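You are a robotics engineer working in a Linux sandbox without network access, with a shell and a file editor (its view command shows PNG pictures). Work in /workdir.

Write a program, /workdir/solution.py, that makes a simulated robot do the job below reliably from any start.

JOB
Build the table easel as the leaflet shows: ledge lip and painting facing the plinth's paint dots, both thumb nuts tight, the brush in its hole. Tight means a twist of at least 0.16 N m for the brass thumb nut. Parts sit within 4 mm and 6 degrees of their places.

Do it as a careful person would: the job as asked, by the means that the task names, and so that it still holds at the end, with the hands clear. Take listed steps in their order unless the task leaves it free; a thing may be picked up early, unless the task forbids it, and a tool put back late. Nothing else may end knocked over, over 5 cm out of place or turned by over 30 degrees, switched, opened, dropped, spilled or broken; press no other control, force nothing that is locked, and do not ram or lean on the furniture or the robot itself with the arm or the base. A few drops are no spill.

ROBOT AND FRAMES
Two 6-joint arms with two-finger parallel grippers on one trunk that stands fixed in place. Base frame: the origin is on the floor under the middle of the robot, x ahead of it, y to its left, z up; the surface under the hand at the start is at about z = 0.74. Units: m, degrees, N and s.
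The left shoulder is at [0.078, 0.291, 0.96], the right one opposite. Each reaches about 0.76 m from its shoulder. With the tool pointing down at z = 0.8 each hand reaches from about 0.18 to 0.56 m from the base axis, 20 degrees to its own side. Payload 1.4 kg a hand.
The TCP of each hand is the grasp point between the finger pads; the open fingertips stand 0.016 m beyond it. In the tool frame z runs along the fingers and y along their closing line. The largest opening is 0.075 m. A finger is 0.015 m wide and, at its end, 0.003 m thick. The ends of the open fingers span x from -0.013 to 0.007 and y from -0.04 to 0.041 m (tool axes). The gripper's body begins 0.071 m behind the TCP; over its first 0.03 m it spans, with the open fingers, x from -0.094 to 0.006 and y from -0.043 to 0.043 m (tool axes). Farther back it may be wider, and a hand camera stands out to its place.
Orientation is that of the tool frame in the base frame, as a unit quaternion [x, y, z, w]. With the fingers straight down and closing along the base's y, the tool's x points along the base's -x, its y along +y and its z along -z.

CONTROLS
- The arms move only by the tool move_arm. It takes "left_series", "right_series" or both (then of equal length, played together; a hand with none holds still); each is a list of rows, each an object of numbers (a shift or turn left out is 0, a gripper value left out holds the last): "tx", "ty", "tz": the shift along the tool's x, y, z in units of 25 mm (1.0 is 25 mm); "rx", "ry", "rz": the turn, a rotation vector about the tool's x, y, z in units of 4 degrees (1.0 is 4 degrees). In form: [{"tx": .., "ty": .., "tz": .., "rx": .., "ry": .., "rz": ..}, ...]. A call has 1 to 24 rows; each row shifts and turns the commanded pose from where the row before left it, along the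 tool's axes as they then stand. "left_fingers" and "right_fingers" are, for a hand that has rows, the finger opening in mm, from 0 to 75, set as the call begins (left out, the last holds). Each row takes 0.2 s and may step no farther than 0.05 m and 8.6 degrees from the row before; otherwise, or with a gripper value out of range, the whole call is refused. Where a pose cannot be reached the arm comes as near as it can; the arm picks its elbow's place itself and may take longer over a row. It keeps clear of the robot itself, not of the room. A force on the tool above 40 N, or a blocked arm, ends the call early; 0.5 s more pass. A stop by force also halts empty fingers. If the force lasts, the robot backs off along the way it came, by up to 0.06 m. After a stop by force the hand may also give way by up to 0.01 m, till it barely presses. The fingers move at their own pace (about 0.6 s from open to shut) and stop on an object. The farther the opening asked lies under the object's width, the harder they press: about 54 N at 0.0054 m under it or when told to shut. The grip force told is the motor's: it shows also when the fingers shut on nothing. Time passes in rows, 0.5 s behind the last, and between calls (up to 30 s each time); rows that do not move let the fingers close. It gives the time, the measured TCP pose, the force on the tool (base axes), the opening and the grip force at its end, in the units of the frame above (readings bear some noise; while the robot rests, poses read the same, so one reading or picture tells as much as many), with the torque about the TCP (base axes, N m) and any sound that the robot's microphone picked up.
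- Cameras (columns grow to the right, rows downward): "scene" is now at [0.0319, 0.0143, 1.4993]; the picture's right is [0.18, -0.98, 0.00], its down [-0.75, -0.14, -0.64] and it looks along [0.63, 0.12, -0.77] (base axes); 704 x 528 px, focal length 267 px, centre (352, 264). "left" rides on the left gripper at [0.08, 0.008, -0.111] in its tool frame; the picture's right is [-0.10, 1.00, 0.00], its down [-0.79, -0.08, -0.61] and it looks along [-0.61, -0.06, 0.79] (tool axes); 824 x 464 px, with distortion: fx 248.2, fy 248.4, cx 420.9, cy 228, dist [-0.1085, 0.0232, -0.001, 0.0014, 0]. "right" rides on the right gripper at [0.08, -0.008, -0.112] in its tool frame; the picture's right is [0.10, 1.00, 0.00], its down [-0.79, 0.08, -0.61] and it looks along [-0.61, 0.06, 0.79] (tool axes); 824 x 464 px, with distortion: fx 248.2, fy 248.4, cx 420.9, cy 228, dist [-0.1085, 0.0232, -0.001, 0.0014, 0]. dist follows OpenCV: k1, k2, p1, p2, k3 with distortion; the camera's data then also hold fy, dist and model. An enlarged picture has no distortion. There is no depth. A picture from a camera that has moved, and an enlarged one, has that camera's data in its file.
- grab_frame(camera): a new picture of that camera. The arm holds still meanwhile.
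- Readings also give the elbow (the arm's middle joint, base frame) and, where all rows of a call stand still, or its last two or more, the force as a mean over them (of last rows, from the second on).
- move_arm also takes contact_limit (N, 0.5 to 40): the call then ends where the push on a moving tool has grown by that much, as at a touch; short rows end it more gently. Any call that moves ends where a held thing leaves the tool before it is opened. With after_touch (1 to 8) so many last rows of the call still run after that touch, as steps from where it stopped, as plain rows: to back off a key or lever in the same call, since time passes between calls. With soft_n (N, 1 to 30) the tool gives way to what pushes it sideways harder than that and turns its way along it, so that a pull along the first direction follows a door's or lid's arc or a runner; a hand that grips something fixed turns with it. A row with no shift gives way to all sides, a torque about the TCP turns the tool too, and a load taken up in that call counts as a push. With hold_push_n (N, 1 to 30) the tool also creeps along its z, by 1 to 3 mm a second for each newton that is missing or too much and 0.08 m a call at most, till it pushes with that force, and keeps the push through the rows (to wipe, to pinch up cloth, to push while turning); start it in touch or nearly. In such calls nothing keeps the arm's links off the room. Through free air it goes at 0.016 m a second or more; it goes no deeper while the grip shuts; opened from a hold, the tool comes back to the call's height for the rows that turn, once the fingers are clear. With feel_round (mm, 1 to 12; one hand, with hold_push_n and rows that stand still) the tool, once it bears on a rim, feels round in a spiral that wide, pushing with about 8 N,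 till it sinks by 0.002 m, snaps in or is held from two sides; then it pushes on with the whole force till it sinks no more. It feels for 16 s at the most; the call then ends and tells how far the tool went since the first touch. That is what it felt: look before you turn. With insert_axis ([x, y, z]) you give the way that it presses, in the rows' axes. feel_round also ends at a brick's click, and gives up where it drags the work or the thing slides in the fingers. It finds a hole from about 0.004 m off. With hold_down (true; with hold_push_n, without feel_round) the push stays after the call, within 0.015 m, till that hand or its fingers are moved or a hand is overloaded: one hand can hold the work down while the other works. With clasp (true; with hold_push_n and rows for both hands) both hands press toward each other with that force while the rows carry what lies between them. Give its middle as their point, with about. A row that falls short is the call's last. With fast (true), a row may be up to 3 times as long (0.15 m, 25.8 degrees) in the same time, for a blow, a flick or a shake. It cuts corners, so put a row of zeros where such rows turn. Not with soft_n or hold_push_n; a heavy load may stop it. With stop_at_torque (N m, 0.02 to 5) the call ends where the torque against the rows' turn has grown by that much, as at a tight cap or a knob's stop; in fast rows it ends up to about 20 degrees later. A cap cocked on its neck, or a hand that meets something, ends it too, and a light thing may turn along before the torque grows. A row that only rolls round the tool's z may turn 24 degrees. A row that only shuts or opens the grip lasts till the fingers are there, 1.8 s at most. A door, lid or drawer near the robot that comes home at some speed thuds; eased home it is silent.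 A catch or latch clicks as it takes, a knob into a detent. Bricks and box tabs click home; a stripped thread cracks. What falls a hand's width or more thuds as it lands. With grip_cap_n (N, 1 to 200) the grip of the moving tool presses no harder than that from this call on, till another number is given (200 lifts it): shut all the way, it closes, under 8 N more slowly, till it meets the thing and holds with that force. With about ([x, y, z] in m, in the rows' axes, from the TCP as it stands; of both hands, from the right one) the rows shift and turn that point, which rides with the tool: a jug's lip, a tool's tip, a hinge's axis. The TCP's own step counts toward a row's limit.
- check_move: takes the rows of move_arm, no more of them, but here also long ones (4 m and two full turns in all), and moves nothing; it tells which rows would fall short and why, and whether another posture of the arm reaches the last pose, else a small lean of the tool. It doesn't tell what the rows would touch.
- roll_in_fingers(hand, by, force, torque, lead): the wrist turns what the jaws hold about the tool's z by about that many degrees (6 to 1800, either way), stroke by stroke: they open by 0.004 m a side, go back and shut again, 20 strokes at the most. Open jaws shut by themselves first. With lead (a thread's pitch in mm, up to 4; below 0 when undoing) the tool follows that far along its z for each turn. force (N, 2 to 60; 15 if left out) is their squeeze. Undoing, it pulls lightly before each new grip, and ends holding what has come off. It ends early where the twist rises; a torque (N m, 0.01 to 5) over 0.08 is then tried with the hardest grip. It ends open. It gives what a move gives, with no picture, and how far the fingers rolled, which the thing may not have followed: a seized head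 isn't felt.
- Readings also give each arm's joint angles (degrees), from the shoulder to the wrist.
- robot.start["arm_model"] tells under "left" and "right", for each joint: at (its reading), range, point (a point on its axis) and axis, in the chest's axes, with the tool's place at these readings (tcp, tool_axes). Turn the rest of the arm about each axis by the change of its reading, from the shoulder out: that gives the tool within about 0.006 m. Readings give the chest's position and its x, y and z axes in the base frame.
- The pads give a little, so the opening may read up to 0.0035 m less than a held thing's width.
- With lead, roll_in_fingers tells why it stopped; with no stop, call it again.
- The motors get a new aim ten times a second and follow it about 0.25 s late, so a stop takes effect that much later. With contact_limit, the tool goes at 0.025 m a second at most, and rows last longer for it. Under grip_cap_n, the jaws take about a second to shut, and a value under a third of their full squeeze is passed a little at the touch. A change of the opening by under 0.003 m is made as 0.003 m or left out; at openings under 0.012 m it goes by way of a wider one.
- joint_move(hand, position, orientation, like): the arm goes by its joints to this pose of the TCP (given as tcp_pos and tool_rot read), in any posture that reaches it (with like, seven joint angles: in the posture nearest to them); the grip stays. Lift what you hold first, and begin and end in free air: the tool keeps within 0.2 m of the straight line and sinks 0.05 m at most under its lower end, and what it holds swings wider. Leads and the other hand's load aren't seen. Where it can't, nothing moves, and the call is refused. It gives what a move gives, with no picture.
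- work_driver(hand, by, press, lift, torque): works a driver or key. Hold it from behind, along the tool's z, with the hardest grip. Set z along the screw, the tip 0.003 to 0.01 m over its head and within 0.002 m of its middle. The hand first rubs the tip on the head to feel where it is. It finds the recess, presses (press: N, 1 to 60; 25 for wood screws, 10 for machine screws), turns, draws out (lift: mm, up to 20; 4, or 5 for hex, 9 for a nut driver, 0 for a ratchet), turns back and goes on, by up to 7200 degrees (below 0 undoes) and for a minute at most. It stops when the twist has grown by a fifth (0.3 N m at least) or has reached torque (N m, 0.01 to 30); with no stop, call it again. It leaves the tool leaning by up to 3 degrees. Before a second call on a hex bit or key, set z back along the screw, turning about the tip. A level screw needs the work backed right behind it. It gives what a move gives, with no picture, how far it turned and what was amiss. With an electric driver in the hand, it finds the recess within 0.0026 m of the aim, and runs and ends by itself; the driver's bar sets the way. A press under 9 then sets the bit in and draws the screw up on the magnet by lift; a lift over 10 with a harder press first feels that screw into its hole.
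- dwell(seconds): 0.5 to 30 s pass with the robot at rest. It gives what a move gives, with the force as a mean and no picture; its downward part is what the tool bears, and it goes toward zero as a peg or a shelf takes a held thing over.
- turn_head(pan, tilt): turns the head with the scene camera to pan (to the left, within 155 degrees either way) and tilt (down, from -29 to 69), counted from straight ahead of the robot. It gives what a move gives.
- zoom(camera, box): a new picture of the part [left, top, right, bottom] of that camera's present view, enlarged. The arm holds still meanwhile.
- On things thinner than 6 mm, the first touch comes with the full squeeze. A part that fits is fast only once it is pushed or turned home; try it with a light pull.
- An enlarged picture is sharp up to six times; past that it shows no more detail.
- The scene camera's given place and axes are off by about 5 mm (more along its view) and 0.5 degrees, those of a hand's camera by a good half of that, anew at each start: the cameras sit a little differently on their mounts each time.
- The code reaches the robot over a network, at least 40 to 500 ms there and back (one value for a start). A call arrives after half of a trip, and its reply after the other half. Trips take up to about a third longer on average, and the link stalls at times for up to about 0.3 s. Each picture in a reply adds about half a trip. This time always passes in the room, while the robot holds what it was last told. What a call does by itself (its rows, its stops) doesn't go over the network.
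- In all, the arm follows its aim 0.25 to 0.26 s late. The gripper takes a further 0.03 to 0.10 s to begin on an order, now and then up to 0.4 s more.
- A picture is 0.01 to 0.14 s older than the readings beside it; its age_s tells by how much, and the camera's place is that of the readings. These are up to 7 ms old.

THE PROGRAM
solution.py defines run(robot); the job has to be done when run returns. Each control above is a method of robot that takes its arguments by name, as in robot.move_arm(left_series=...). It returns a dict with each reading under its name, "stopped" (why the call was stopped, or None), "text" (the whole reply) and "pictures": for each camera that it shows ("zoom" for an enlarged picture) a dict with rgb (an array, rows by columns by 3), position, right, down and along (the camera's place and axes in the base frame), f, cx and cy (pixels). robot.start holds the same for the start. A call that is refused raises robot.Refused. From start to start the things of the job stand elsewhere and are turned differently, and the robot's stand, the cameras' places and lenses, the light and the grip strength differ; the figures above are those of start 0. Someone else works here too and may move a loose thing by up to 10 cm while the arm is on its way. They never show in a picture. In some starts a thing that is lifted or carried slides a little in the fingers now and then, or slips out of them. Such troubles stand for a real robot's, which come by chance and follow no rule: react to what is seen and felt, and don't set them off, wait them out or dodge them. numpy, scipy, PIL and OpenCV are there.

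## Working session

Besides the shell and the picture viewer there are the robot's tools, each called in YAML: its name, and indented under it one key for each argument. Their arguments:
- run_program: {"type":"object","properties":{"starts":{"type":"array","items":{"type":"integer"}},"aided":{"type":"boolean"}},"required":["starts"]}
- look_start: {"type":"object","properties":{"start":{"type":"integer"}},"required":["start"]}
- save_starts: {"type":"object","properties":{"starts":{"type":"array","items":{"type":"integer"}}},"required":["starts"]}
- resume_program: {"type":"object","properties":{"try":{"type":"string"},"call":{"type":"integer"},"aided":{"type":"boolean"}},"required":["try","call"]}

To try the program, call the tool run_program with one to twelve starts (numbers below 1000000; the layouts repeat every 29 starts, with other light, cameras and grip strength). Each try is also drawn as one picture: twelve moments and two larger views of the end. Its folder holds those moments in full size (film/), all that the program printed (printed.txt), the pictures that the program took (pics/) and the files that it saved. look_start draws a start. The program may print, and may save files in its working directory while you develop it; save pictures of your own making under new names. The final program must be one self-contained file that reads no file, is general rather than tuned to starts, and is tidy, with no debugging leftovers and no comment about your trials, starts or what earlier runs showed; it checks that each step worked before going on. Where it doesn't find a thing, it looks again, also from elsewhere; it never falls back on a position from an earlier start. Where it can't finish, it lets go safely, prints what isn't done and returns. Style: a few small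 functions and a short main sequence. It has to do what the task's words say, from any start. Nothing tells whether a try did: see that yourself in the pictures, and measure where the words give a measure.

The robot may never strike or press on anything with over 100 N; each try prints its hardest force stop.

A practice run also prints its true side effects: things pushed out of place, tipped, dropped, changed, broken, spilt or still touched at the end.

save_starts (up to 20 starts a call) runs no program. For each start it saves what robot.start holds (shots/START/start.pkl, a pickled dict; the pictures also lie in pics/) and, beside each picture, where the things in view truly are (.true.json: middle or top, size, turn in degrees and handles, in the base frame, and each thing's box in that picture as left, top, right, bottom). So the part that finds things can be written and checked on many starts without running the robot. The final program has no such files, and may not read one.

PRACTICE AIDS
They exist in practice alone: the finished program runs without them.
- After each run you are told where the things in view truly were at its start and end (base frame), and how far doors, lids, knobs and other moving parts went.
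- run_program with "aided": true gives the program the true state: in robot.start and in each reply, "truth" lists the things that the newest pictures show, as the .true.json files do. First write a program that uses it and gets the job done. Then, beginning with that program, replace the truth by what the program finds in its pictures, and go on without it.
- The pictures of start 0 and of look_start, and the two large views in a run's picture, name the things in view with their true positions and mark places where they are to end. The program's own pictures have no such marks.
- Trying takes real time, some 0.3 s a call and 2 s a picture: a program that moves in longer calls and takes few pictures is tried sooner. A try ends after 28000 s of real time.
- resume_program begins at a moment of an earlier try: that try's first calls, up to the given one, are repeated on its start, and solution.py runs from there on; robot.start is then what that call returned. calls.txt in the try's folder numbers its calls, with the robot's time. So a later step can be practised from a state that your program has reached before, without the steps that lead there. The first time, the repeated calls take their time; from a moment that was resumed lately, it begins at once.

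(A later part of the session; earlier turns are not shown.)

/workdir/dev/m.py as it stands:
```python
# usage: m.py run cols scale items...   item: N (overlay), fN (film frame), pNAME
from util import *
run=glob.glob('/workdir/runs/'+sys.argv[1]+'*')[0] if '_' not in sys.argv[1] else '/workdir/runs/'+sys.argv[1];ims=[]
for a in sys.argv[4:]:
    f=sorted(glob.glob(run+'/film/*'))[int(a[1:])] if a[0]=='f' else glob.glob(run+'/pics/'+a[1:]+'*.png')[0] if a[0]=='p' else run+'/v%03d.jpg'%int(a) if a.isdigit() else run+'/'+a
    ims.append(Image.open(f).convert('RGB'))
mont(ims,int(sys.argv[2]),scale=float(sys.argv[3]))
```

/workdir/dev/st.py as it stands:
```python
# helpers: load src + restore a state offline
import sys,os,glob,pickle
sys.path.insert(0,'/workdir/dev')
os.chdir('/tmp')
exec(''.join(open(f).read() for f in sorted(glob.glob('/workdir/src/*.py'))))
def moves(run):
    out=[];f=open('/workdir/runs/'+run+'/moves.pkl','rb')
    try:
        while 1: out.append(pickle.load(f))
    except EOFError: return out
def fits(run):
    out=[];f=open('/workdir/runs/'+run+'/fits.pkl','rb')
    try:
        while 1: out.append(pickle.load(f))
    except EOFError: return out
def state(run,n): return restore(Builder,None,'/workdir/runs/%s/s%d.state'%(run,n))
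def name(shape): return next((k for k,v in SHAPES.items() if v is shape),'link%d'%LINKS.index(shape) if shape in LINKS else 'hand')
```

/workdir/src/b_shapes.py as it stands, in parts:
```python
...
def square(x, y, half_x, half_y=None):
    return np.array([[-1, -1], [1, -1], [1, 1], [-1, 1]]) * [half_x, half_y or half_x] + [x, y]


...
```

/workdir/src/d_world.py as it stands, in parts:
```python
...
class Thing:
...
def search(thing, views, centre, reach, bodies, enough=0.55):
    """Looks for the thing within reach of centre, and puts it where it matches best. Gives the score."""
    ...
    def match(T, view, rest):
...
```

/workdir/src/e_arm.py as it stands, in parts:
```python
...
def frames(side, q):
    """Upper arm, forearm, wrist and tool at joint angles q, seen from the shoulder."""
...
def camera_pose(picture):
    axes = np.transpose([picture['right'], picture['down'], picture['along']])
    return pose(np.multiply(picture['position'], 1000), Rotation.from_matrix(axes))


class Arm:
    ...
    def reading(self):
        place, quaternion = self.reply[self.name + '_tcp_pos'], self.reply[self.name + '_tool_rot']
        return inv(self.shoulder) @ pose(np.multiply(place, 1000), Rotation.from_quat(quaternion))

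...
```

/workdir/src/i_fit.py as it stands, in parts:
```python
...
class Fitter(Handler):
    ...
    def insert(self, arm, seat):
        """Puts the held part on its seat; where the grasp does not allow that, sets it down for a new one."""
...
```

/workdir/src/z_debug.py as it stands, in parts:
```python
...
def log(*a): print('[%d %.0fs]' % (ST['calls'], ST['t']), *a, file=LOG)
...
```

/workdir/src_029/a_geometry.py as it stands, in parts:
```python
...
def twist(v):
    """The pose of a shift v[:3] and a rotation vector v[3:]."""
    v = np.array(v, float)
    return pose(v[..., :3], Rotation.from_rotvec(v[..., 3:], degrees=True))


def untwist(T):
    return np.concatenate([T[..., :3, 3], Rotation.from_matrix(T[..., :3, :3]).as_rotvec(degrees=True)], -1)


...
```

```bash
cd /workdir; export OMP_NUM_THREADS=1; cat > /tmp/cr.py <<'E'
import sys,re; sys.path.insert(0,'/workdir/dev')
from st import *
for s in (58,62,68,67,60):
    run='038_start%d'%s;M={m['call']:m for m in moves(run)};Fq={f[0]:f for f in fits(run)};D=[];last=None
    for l in open('/workdir/runs/%s/log.txt'%run):
        m=re.match(r'\[(\d+) .*settle',l)
        if m: last=M.get(int(m[1]));continue
        m=re.search(r'obs .* (left|right) v(\d+)',l)
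        if 'inspect' in l or 'PICKED' in l or 'stroke' in l: last=None
        if m and last and m[1]==last['arm'] and last['held']:
            f=Fq[int(m[2])];side=1 if f[2]=='right' else -1
            d=(frames(side,f[5])[-1]-frames(side,last['q'])[-1])[:3,3];D.append(d)
            if last['held']=='nut' and s in (58,62,68): print(s,m[2],f[2],d,'dq',' '.join('%.2f'%v for v in f[5]-last['q']),'aim-q',' '.join('%.2f'%v for v in last['aim']-last['q']))
            last=None
    print(s,'rms',np.sqrt(np.mean(np.square(D),0)),len(D))
E
python /tmp/cr.py
```

```text
58 218 left [-0.7 -1.6 0.0] dq 0.30 0.02 -0.04 0.06 -0.01 0.34 aim-q 0.05 -0.78 0.69 -0.16 0.14 0.19
58 220 left [-0.2 -1.8 0.1] dq 0.29 0.04 -0.08 -0.03 -0.03 0.31 aim-q 0.03 -0.94 1.02 -0.57 0.38 0.21
58 222 left [-0.4 -2.1 0.2] dq 0.35 0.05 -0.11 0.03 -0.03 0.36 aim-q 0.12 -1.05 1.41 -0.81 0.36 0.18
58 239 right [-1.9 0.3 -0.5] dq 0.23 -0.12 0.31 -0.07 0.02 0.40 aim-q 0.20 -0.70 3.09 -1.86 0.47 -0.14
58 241 right [-2.1 0.6 -0.4] dq 0.28 -0.13 0.32 -0.11 0.05 0.40 aim-q 0.09 -1.53 2.98 -1.92 0.59 -0.05
58 243 right [-2.3 1.0 -0.3] dq 0.32 -0.17 0.34 -0.16 0.01 0.40 aim-q -0.01 -1.71 2.26 -1.57 0.61 -0.12
58 247 right [-2.0 0.6 0.0] dq 0.26 -0.18 0.29 -0.09 0.01 0.33 aim-q -0.02 -1.21 2.73 -1.91 0.20 -0.11
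58 249 right [-2.3 0.8 -0.6] dq 0.31 -0.08 0.27 -0.03 0.04 0.38 aim-q -0.14 -1.13 1.78 -1.29 0.15 -0.32
58 251 right [-2.2 0.3 -0.4] dq 0.26 -0.20 0.40 -0.06 -0.01 0.32 aim-q -0.10 -1.50 2.22 -1.52 0.17 -0.22
58 rms [1.4 0.9 0.5] 28
62 210 left [-0.1 -0.1 -0.2] dq 0.04 0.06 -0.04 0.07 0.04 -0.04 aim-q -0.16 0.78 -0.76 -0.26 0.05 -0.17
62 230 right [-2.1 -0.5 -0.2] dq 0.20 -0.52 0.92 -0.42 0.01 0.05 aim-q -0.23 -0.31 -0.19 -0.52 0.64 -0.40
62 232 right [-2.2 -0.3 -0.4] dq 0.22 -0.51 0.94 -0.47 0.01 0.17 aim-q -0.27 -0.43 0.26 -0.89 0.50 -0.44
62 233 right [-2.0 -0.1 0.1] dq 0.21 -0.51 0.85 -0.48 0.04 0.19 aim-q -0.31 -0.62 0.15 -0.80 0.53 -0.46
62 rms [1.2 0.8 0.3] 24
68 186 right [0.6 1.2 -0.4] dq 0.11 0.30 -0.26 -0.04 0.23 0.21 aim-q 0.21 1.53 -2.04 0.94 0.52 0.34
68 187 right [0.4 1.4 -0.2] dq 0.14 0.34 -0.36 0.05 0.21 0.19 aim-q -0.07 1.33 -2.40 0.97 0.52 0.14
68 188 right [-0.0 1.4 -0.9] dq 0.21 0.30 -0.11 -0.10 0.27 0.18 aim-q 0.01 1.54 -2.19 0.81 0.61 0.12
68 rms [0.4 0.7 0.4] 14
67 rms [1.0 0.9 0.3] 23
60 rms [0.9 0.9 0.7] 33
```

```bash
cd /workdir; export OMP_NUM_THREADS=1; cat > /tmp/cr2.py <<'E'
import sys,re; sys.path.insert(0,'/workdir/dev')
from st import *
for s in (58,62,68):
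  for n in (3,5,8,11,12,13,14):
    try: b=state('038_start%d'%s,n)
    except FileNotFoundError: continue
    for a in b.arms:
        q=np.array(a.reply[a.name+'_joint angles'])[[0,1,3,4,5,6]]
        d=frames(a.side,q)[-1];r=a.reading()
        print(s,n,a.name,q,(r-d)[:3,3],untwist(inv(d)@r)[3:],a.reply['chest position'],np.array(a.reply['chest axes'])[0].tolist(),np.array(a.reply['chest axes'])[2].tolist())
E
python /tmp/cr2.py
```

```text
58 3 left [-44.1 -38.5 118.6 33.1 81.1 -3.6] [0.1 -0.2 0.8] [0.1 -0.1 0.0] [0.0001, -0.0, 0.9601] [1.0, 0.0, 0.0] [0.0, 0.0, 1.0]
58 3 right [-17.9 -43.5 122.4 39.9 83.7 -0.6] [0.0 0.1 0.1] [0.0 0.0 0.0] [0.0001, -0.0, 0.9601] [1.0, 0.0, 0.0] [0.0, 0.0, 1.0]
58 5 left [-2.7 16.9 103.4 55.5 49.0 -50.6] [-0.3 -0.2 0.2] [0.1 0.0 0.0] [0.0001, -0.0, 0.9601] [1.0, 0.0, 0.0] [0.0, 0.0, 1.0]
58 5 right [64.0 26.7 105.0 9.5 146.3 45.1] [-0.0 0.4 0.0] [-0.1 -0.1 0.0] [0.0001, -0.0, 0.9601] [1.0, 0.0, 0.0] [0.0, 0.0, 1.0]
58 8 left [13.3 -19.1 111.6 61.3 71.5 67.4] [0.5 0.1 0.4] [0.1 -0.1 -0.0] [0.0001, -0.0, 0.9601] [1.0, 0.0, 0.0] [0.0, 0.0, 1.0]
58 8 right [34.6 27.4 97.6 24.6 50.8 -40.6] [0.1 -0.2 -0.1] [0.1 -0.0 0.0] [0.0001, -0.0, 0.9601] [1.0, 0.0, 0.0] [0.0, 0.0, 1.0]
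58 11 left [27.1 17.1 86.7 69.1 80.6 -62.4] [0.1 0.2 0.3] [-0.1 -0.0 -0.1] [0.0001, -0.0, 0.9601] [1.0, 0.0, 0.0] [0.0, 0.0, 1.0]
58 11 right [82.0 2.4 107.8 29.3 148.0 98.4] [-0.1 0.2 -0.2] [0.0 0.0 -0.1] [0.0001, -0.0, 0.9601] [1.0, 0.0, 0.0] [0.0, 0.0, 1.0]
58 12 left [16.1 12.6 88.2 75.5 83.6 106.6] [0.1 0.1 -0.0] [-0.0 -0.1 -0.0] [0.0001, -0.0, 0.9601] [1.0, 0.0, 0.0] [0.0, 0.0, 1.0]
58 12 right [64.6 2.6 93.3 48.4 125.5 67.2] [-0.5 -0.3 -0.3] [0.1 0.1 -0.0] [0.0001, -0.0, 0.9601] [1.0, 0.0, 0.0] [0.0, 0.0, 1.0]
58 13 left [11.8 10.5 84.6 75.8 99.9 57.4] [0.0 -0.0 0.1] [-0.0 -0.0 0.0] [0.0001, -0.0, 0.9601] [1.0, 0.0, 0.0] [0.0, 0.0, 1.0]
58 13 right [-15.4 -42.9 121.4 40.4 85.8 0.6] [-0.0 0.0 0.2] [-0.0 -0.0 -0.0] [0.0001, -0.0, 0.9601] [1.0, 0.0, 0.0] [0.0, 0.0, 1.0]
58 14 left [36.1 28.9 60.5 82.6 100.0 60.0] [0.2 0.3 0.5] [-0.1 -0.0 -0.0] [0.0001, -0.0, 0.9601] [1.0, 0.0, 0.0] [0.0, 0.0, 1.0]
58 14 right [-18.1 -43.7 121.5 40.6 83.0 -0.5] [-0.3 -0.1 -0.2] [0.0 0.1 -0.0] [0.0001, -0.0, 0.9601] [1.0, 0.0, 0.0] [0.0, 0.0, 1.0]
62 3 left [-35.6 -33.1 118.6 37.8 90.6 -3.5] [-0.2 -0.2 -0.4] [-0.0 0.1 -0.0] [0.0, -0.0, 0.96] [1.0, 0.0, 0.0] [0.0, 0.0, 1.0]
62 3 right [-16.3 -46.1 121.8 39.6 84.5 -1.7] [-0.2 -0.1 0.0] [-0.1 0.0 -0.0] [0.0, -0.0, 0.96] [1.0, 0.0, 0.0] [0.0, 0.0, 1.0]
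62 5 left [4.5 -10.0 127.1 38.2 59.1 -44.7] [0.2 -0.3 0.5] [-0.1 -0.1 0.1] [0.0, -0.0, 0.96] [1.0, 0.0, 0.0] [0.0, 0.0, 1.0]
62 5 right [63.2 25.1 102.4 14.8 141.5 45.6] [-0.1 -0.0 0.1] [0.1 -0.0 0.1] [0.0, -0.0, 0.96] [1.0, 0.0, 0.0] [0.0, 0.0, 1.0]
62 8 left [41.9 -36.4 126.6 36.3 98.5 17.3] [0.1 0.0 0.1] [-0.0 -0.0 0.0] [0.0, -0.0, 0.96] [1.0, 0.0, 0.0] [0.0, 0.0, 1.0]
62 8 right [32.5 24.4 106.4 11.2 46.3 -40.8] [0.1 0.2 0.2] [0.0 0.0 0.0] [0.0, -0.0, 0.96] [1.0, 0.0, 0.0] [0.0, 0.0, 1.0]
62 11 left [12.8 21.4 86.6 71.5 56.1 -78.0] [0.2 -0.3 0.3] [-0.0 0.0 0.2] [0.0, -0.0, 0.96] [1.0, 0.0, 0.0] [0.0, 0.0, 1.0]
62 11 right [82.9 -19.1 121.3 7.2 125.8 50.5] [-0.2 0.0 -0.3] [0.0 0.0 0.0] [0.0, -0.0, 0.96] [1.0, 0.0, 0.0] [0.0, 0.0, 1.0]
62 12 left [5.9 21.4 85.1 79.1 66.3 93.0] [-0.1 -0.3 0.2] [-0.0 0.0 0.1] [0.0, -0.0, 0.96] [1.0, 0.0, 0.0] [0.0, 0.0, 1.0]
62 12 right [69.2 -1.2 97.9 50.6 128.9 68.1] [-0.2 0.4 0.2] [-0.1 -0.1 0.0] [0.0, -0.0, 0.96] [1.0, 0.0, 0.0] [0.0, 0.0, 1.0]
62 13 left [10.7 21.6 73.7 87.4 80.0 -64.1] [0.1 0.1 -0.1] [0.1 -0.0 0.0] [0.0, -0.0, 0.96] [1.0, 0.0, 0.0] [0.0, 0.0, 1.0]
62 13 right [-16.4 -45.8 122.2 39.1 84.6 -1.8] [-0.2 0.0 0.4] [-0.0 -0.0 -0.0] [0.0, -0.0, 0.96] [1.0, 0.0, 0.0] [0.0, 0.0, 1.0]
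62 14 left [35.1 34.2 54.4 84.6 100.2 28.0] [-0.1 -0.1 0.1] [-0.0 -0.0 -0.0] [0.0, -0.0, 0.96] [1.0, 0.0, 0.0] [0.0, 0.0, 1.0]
62 14 right [-17.1 -45.3 120.6 39.5 83.4 -1.6] [-0.1 -0.3 0.1] [0.1 -0.1 0.0] [0.0, -0.0, 0.96] [1.0, 0.0, 0.0] [0.0, 0.0, 1.0]
68 3 left [-46.6 -42.0 119.7 34.2 81.4 -3.7] [-0.1 -0.1 -0.1] [-0.1 -0.1 0.0] [-0.0, 0.0001, 0.9601] [1.0, 0.0, 0.0] [0.0, 0.0, 1.0]
68 3 right [-17.1 -41.5 122.3 40.2 83.2 -1.0] [-0.1 -0.2 -0.1] [-0.0 -0.1 0.0] [-0.0, 0.0001, 0.9601] [1.0, 0.0, 0.0] [0.0, 0.0, 1.0]
68 5 left [23.2 11.3 152.1 -39.6 39.5 -84.1] [0.3 0.0 -0.2] [-0.0 0.0 -0.1] [-0.0, 0.0001, 0.9601] [1.0, 0.0, 0.0] [0.0, 0.0, 1.0]
68 5 right [54.0 8.6 131.6 -7.1 136.2 31.8] [-0.2 -0.2 -0.4] [0.0 0.0 -0.1] [-0.0, 0.0001, 0.9601] [1.0, 0.0, 0.0] [0.0, 0.0, 1.0]
68 8 left [8.6 50.8 67.6 70.4 15.7 55.6] [-0.0 -0.3 0.3] [-0.1 0.0 -0.0] [-0.0, 0.0001, 0.9601] [1.0, 0.0, 0.0] [0.0, 0.0, 1.0]
68 8 right [49.8 11.8 120.1 16.1 125.2 39.0] [-0.1 -0.2 0.4] [0.0 0.0 0.0] [-0.0, 0.0001, 0.9601] [1.0, 0.0, 0.0] [0.0, 0.0, 1.0]
68 11 left [39.3 25.3 76.2 65.3 80.3 -48.4] [0.4 0.1 0.4] [0.0 -0.1 -0.1] [-0.0, 0.0001, 0.9601] [1.0, 0.0, 0.0] [0.0, 0.0, 1.0]
68 11 right [8.8 -17.8 107.3 69.4 60.6 52.4] [-0.2 -0.2 -0.0] [0.1 0.0 0.0] [-0.0, 0.0001, 0.9601] [1.0, 0.0, 0.0] [0.0, 0.0, 1.0]
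68 12 left [38.1 24.7 69.3 72.6 79.7 -49.6] [0.2 0.0 0.1] [-0.1 -0.0 -0.1] [-0.0, 0.0001, 0.9601] [1.0, 0.0, 0.0] [0.0, 0.0, 1.0]
68 12 right [71.2 -36.4 134.7 25.1 130.0 76.4] [-0.1 0.1 -0.2] [-0.0 0.1 -0.0] [-0.0, 0.0001, 0.9601] [1.0, 0.0, 0.0] [0.0, 0.0, 1.0]
68 13 left [-47.4 -41.9 120.6 32.9 80.1 -3.9] [-0.3 0.0 -0.1] [-0.1 0.1 -0.1] [-0.0, 0.0001, 0.9601] [1.0, 0.0, 0.0] [0.0, 0.0, 1.0]
68 13 right [37.1 33.8 64.0 79.9 78.0 -58.7] [-0.2 0.0 -0.3] [-0.1 0.1 0.0] [-0.0, 0.0001, 0.9601] [1.0, 0.0, 0.0] [0.0, 0.0, 1.0]
68 14 left [-47.4 -41.9 120.6 32.9 80.1 -3.9] [-0.3 0.0 -0.1] [-0.1 0.1 -0.1] [-0.0, 0.0001, 0.9601] [1.0, 0.0, 0.0] [0.0, 0.0, 1.0]
68 14 right [35.9 34.1 57.2 87.5 77.7 -59.6] [-0.1 0.0 0.4] [0.0 0.1 0.0] [-0.0, 0.0001, 0.9601] [1.0, 0.0, 0.0] [0.0, 0.0, 1.0]
```

```bash
cd /workdir; export OMP_NUM_THREADS=1; cat > /tmp/cr3.py <<'E'
import sys,re; sys.path.insert(0,'/workdir/dev')
from st import *
from scipy.optimize import least_squares
np.set_printoptions(formatter={'float_kind':lambda v:'%.2f'%v})
for s in (58,62,68):
    run='038_start%d'%s;M=moves(run);Fq={f[0]:f for f in fits(run)};b=state(run,5);D={'left':[],'right':[]};seen=set()
    for l in open('/workdir/runs/%s/log.txt'%run):
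        m=re.search(r'\[(\d+) .*obs .* (left|right) v(\d+)',l)
        if m and m[3] not in seen:
            seen.add(m[3]);ms=[x for x in M if x['call']<int(m[1]) and x['arm']==m[2]]
            if ms and int(m[1])-ms[-1]['call']<=2:
                a=b.arms[m[2]=='right'];D[m[2]].append((a.shoulder@frames(a.side,ms[-1]['q'])[-1],camera_pose(Fq[int(m[3])][4])))
    for a in b.arms:
        T,C=map(np.array,zip(*D[a.name]));e0=untwist(inv(T@a.mount)@C)
        def r(p):
            P=T@a.mount@twist(p[:6]);P[:,:3,3]+=p[6:9];P[:,:3,:3]=twist(np.r_[0,0,0,p[9:]])[:3,:3]@P[:,:3,:3];return (untwist(inv(P)@C)*[1,1,1,5,5,5]).ravel()
        f=least_squares(r,np.zeros(12),loss='soft_l1',f_scale=.3)
        print(s,a.name,len(T),'raw mad',np.median(abs(e0),0),'fit mad',np.median(abs(r(f.x).reshape(-1,6)/[1,1,1,5,5,5]),0),'mount',f.x[:6],'world',f.x[6:]);print('    mount',untwist(a.mount))
E
python /tmp/cr3.py; cat runs/038_start58/pics/000_left.json
```

```text
58 left 56 raw mad [0.82 0.80 0.31 0.04 0.04 0.04] fit mad [0.16 0.17 0.16 0.03 0.03 0.04] mount [0.91 0.36 0.91 -0.02 -0.01 0.04] world [-0.78 -0.62 0.54 0.03 0.00 0.05]
    mount [80.95 7.00 -112.08 -28.41 -31.35 91.72]
58 right 48 raw mad [0.42 0.89 0.82 0.03 0.05 0.08] fit mad [0.14 0.14 0.19 0.03 0.04 0.03] mount [-0.08 1.32 -0.21 -0.01 -0.07 0.10] world [-0.96 0.04 -0.78 0.03 -0.01 0.05]
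    mount [80.96 -7.89 -110.63 -30.58 -27.67 80.98]
62 left 48 raw mad [0.61 0.55 0.35 0.07 0.05 0.04] fit mad [0.12 0.16 0.11 0.02 0.04 0.03] mount [0.86 -0.23 0.56 0.07 -0.09 0.06] world [-0.37 -0.94 0.58 0.02 -0.03 0.07]
    mount [80.28 7.01 -112.22 -28.54 -31.38 91.65]
62 right 45 raw mad [0.67 0.70 0.76 0.04 0.04 0.04] fit mad [0.11 0.19 0.17 0.02 0.03 0.03] mount [0.45 1.22 -0.25 -0.00 -0.08 0.03] world [-0.81 -0.48 -0.85 0.00 -0.03 0.09]
    mount [80.83 -8.39 -110.78 -30.61 -27.66 81.05]
68 left 35 raw mad [0.48 0.53 0.38 0.16 0.04 0.10] fit mad [0.13 0.12 0.18 0.02 0.02 0.03] mount [-0.46 0.24 0.55 0.17 0.07 0.03] world [-0.35 0.60 0.45 -0.00 -0.10 -0.08]
    mount [80.57 8.33 -111.82 -28.51 -31.56 91.72]
68 right 47 raw mad [0.46 0.38 0.28 0.13 0.06 0.05] fit mad [0.17 0.23 0.15 0.03 0.02 0.03] mount [-0.67 0.54 -0.42 0.15 0.02 0.00] world [0.15 0.68 -0.68 0.00 -0.10 -0.06]
    mount [80.21 -7.22 -111.10 -30.67 -27.85 81.07]
{"position": [0.2172, 0.1578, 1.1117], "right": [0.0968, 0.9953, -0.008], "down": [0.7849, -0.0714, 0.6155], "along": [0.612, -0.0658, -0.7881], "f": 248.2, "cx": 420.9, "cy": 228.0, "fy": 248.4, "dist": [-0.1085, 0.0232, -0.001, 0.0014, 0], "model": "radial", "age_s": 0.128}
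```

```bash
cd /workdir; sed -n '/STEP 8/,/STEP 12/p' runs/038_start71/log.txt | grep -v "obs.*OK\|press\|inspect" | cut -c1-170; cd dev; ls ../runs/038_start71/film; python m.py 038_start71 3 0.8 f2 f3 f4 f5 f6 f7
```

```text
[237 436s] STEP 8 fit ['ledge'] cpu 62
[237 436s]   choose ledge [408.9 352.1 761.1] 0.0 2.2 left tilt 10 skew 0
[244 451s]   settle 0 [0.0 -0.5 -1.0] [0.0 0.2 0.2] droop [0.5 -0.3 0.4 0.0 0.0 0.0]
[247 455s] PICKED ledge left w 53.6 [-10.8 17.6 8.7]
[251 465s]   watch right True [88.8 -90.5 1133.9]
[254 465s]   obs upright left v108 FAIL 0.00 [0.0 -0.0 0.0 0.0 -0.0 0.0] -> [380.5 -42.1 849.0]
[254 465s]   obs upright scene v110 FAIL 0.00 [0.0 -0.0 -0.0 -0.0 0.0 -0.0] -> [380.8 -41.9 849.0]
[254 465s]   obs upright left v108 FAIL 0.00 [-0.0 -0.0 0.0 -0.0 0.0 -0.0] -> [381.2 127.9 849.0]
[256 471s]   settle 2 [0.5 0.5 -1.9] [0.3 0.3 -0.1] droop [0.2 -1.3 5.5 -0.4 -0.6 -0.0]
[259 477s]   settle 2 [-0.6 0.2 -0.6] [-0.1 0.0 0.1] droop [0.2 -1.5 3.8 -0.4 -0.4 0.0]
[261 477s]   obs upright left v111 FAIL 0.00 [0.0 -0.0 0.0 -0.0 -0.0 -0.0] -> [381.8 -41.6 849.1]
[261 477s]   obs upright left v111 FAIL 0.00 [0.0 0.0 0.0 0.0 -0.0 -0.0] -> [380.4 127.5 848.4]
[262 480s]   settle 1 [-0.0 -0.6 1.6] [-0.2 -0.1 0.1] droop [0.2 -1.1 2.9 -0.3 -0.2 0.1]
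[264 480s]   obs upright left v113 FAIL 0.00 [0.0 0.0 0.0 0.0 -0.0 0.0] -> [381.8 -41.6 849.2]
[264 480s]   obs upright left v113 FAIL 0.00 [0.0 -0.0 0.0 -0.0 -0.0 -0.0] -> [380.5 127.4 848.4]
[265 484s]   settle 1 [0.0 0.5 -1.6] [0.1 -0.1 -0.2] droop [0.2 -1.4 3.8 -0.3 -0.3 -0.0]
[267 484s]   obs upright left v115 FAIL 0.00 [0.0 0.0 0.0 0.0 0.0 0.0] -> [380.9 -41.7 849.1]
[267 484s]   obs upright left v115 FAIL 0.00 [0.4 1.1 -1.1 -0.4 0.2 -0.1] -> [381.0 127.7 848.5]
[270 487s]   obs upright left v117 FAIL 0.00 [-0.0 -0.0 -0.0 -0.0 0.0 0.0] -> [380.5 -41.6 849.1]
[283 509s] SEATED ledge [24.7 0.5 31.5] [-0.3 0.5 -0.5 -0.0 -0.1 -0.1]
[283 509s] STEP 9 fit ['canvas'] cpu 68
[283 509s]   choose canvas [624.8 334.6 797.9] 0.0 inf left tilt 40 skew 0
[283 509s]   choose canvas [624.8 334.6 797.9] None 3.3 left tilt 40 skew -16
[293 530s]   settle 3 [0.4 -0.4 0.4] [-0.0 -0.0 -0.0] droop [-0.8 -0.7 -2.7 0.2 0.4 -0.0]
[298 537s] PICKED canvas left w 11.3 [-0.2 -6.3 35.8]
[306 556s] SETDOWN canvas [529.2 75.7 790.0 0.0 0.0 170.1]
[306 556s]   choose canvas [529.2 75.7 790.0] 0.0 2.9 left tilt 10 skew 8
[314 568s]   settle 2 [1.3 0.7 1.0] [0.1 0.1 -0.1] droop [-0.8 -1.6 -2.0 0.1 0.1 -0.2]
[319 575s] PICKED canvas left w 11.0 [-0.0 38.5 36.8]
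[324 590s]   watch right True [126.0 -114.7 979.5]
[332 602s]   settle 4 [0.3 0.0 -0.5] [0.0 -0.1 -0.1] droop [-0.5 -2.3 2.5 -0.2 -0.4 -0.2]
[334 602s]   obs canvas right v135 FAIL 0.48 [-1.7 1.1 -5.3 0.9 0.6 0.2] -> [380.9 44.3 860.7]
[334 602s]   obs canvas scene v136 FAIL 0.61 [-1.1 -1.0 -0.5 1.5 0.1 -1.8] -> [380.9 44.3 860.7]
[336 607s]   settle 2 [-0.2 0.5 0.4] [-0.2 0.0 -0.0] droop [0.4 -2.0 0.6 -0.3 -0.1 0.0]
[341 615s]   settle 3 [0.0 0.3 1.2] [-0.0 -0.1 -0.1] droop [0.7 -1.8 -1.2 0.0 -0.0 -0.0]
[352 624s] SEATED canvas [25.1 1.3 81.6] [0.1 1.3 -0.4 -0.0 0.3 -0.3]
[352 624s] STEP 10 fit ['clamp bar'] cpu 76
[352 624s]   choose clamp bar [480.9 331.5 764.4] 0.0 0.2 left tilt 15 skew 0
[357 639s]   obs clamp bar left v146 FAIL 0.27 [1.7 6.0 5.6 -0.3 -0.1 -2.1] -> [480.9 331.5 764.4]
[357 639s]   search clamp bar left v146 0.85 [483.6 364.1 764.3 0.2 0.0 -25.7]
[357 639s]   choose clamp bar [483.6 364.1 764.3] 0.0 0.2 left tilt 15 skew 0
[364 650s]   settle 1 [-0.3 0.3 0.2] [-0.0 -0.1 0.0] droop [-0.4 -2.4 -3.1 -0.1 0.0 -0.0]
[367 654s] PICKED clamp bar left w 31.3 [0.1 -1.3 6.2]
[367 654s] PICKED clamp bar left w 31.3 [0.1 -1.3 6.2]
[372 667s]   watch right True [44.2 -40.5 1059.3]
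[375 667s]   obs upright left v152 FAIL 0.00 [0.0 0.0 -0.0 0.0 -0.0 -0.0] -> [380.5 -41.6 849.0]
[375 667s]   obs upright left v152 FAIL 0.00 [0.0 0.0 -0.0 0.0 0.0 -0.0] -> [381.1 128.4 849.0]
[375 667s]   settle 0 [0.1 -0.6 4.2] [-0.1 -0.5 -0.1] droop [-0.1 -2.1 -2.5 0.0 0.0 0.0]
[378 675s]   settle 2 [0.1 0.7 -1.6] [0.1 0.1 0.0] droop [-0.3 -3.1 -1.1 -0.2 -0.1 0.0]
[381 675s]   obs upright left v155 FAIL 0.00 [-0.0 -0.0 0.0 -0.0 0.0 0.0] -> [380.9 -41.0 849.0]
[382 678s]   settle 1 [0.2 0.0 -0.3] [0.1 0.1 -0.2] droop [-0.5 -3.1 -0.9 -0.3 -0.1 -0.1]
[385 678s]   obs upright left v158 FAIL 0.00 [0.0 0.0 -0.0 0.0 -0.0 -0.0] -> [380.4 -40.9 849.2]
[387 684s]   settle 2 [-0.2 -0.5 -1.5] [0.1 0.1 0.2] droop [-0.0 -3.1 1.8 -0.5 -0.4 -0.1]
[390 684s]   obs upright left v161 FAIL 0.00 [-0.0 0.0 0.0 0.0 0.0 -0.0] -> [380.4 -40.8 849.3]
[394 688s]   obs upright left v164 FAIL 0.00 [0.0 0.0 -0.0 0.0 -0.0 0.0] -> [380.4 -40.8 849.4]
[397 688s]   obs canvas left v167 FAIL 0.00 [0.0 0.0 0.0 -0.0 0.0 0.0] -> [381.0 43.4 848.0]
[402 695s]   obs canvas left v170 FAIL 0.00 [-0.0 -0.0 -0.0 -0.0 0.0 -0.0] -> [381.0 45.2 847.7]
[408 702s] SEATED clamp bar [24.9 2.1 134.6] [0.1 -2.1 -0.4 0.0 -0.3 0.2]
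[408 702s] STEP 11 fit ['rail'] cpu 86
[408 702s]   choose rail [549.0 342.1 760.2] 0.0 0.3 left tilt 15 skew 0
[412 713s]   obs rail left v176 FAIL 0.21 [2.9 4.0 -5.8 0.6 -0.0 -0.5] -> [549.0 342.1 760.2]
[412 713s]   search rail left v176 0.76 [552.4 358.7 760.7 -4.0 1.1 162.7]
[412 713s]   choose rail [552.4 358.7 760.7] 0.0 0.4 left tilt 15 skew 0
[421 731s]   settle 2 [-0.1 -1.1 0.7] [0.1 -0.2 0.1] droop [-0.4 -1.8 -2.8 -0.0 0.2 0.0]
[424 734s] PICKED rail left w 23.2 [-0.0 3.1 7.3]
[424 734s] PICKED rail left w 23.2 [-0.0 3.1 7.3]
[429 747s]   watch right True [122.3 -154.1 1061.7]
[432 747s]   obs upright left v182 FAIL 0.00 [-0.0 0.0 0.0 0.0 -0.0 -0.0] -> [380.6 -41.6 849.0]
[432 747s]   obs upright left v182 FAIL 0.00 [0.0 0.0 -0.0 0.0 -0.0 -0.0] -> [381.1 128.4 849.0]
[435 755s]   settle 2 [0.6 -0.2 -0.7] [0.2 0.2 -0.1] droop [-0.8 -2.6 1.1 -0.3 -0.3 -0.0]
[438 755s]   obs upright left v185 FAIL 0.00 [-0.0 0.0 -0.0 -0.0 0.0 0.0] -> [380.7 -40.4 849.1]
[438 755s]   obs upright left v185 FAIL 0.00 [-0.0 -0.0 0.0 0.0 0.0 0.0] -> [381.4 129.7 848.9]
[440 761s]   settle 2 [-0.4 0.1 1.1] [-0.1 -0.0 0.0] droop [-1.0 -3.0 0.9 -0.3 -0.3 -0.1]
[443 761s]   obs upright left v188 FAIL 0.00 [0.0 -0.0 0.0 0.0 -0.0 0.0] -> [380.6 -40.3 849.1]
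[443 761s]   obs upright left v188 FAIL 0.00 [0.0 0.0 -0.0 0.0 -0.0 -0.0] -> [381.2 129.8 848.8]
[447 764s]   obs upright left v191 FAIL 0.00 [0.0 -0.0 0.0 0.0 -0.0 0.0] -> [380.6 -40.2 849.1]
[447 764s]   obs upright left v191 FAIL 0.00 [-0.0 -0.0 0.0 -0.0 0.0 0.0] -> [381.3 129.8 848.8]
[454 773s] SEATED rail [25.4 3.2 164.1] [0.4 3.2 -0.9 0.1 0.2 -0.2]
[454 773s] STEP 12 fasten [1] cpu 93
00_0s.png
01_45s.png
02_87s.png
03_157s.png
04_230s.png
05_367s.png
06_506s.png
07_734s.png
08_860s.png
09_1067s.png
10_1252s.png
11_1523s.png
```

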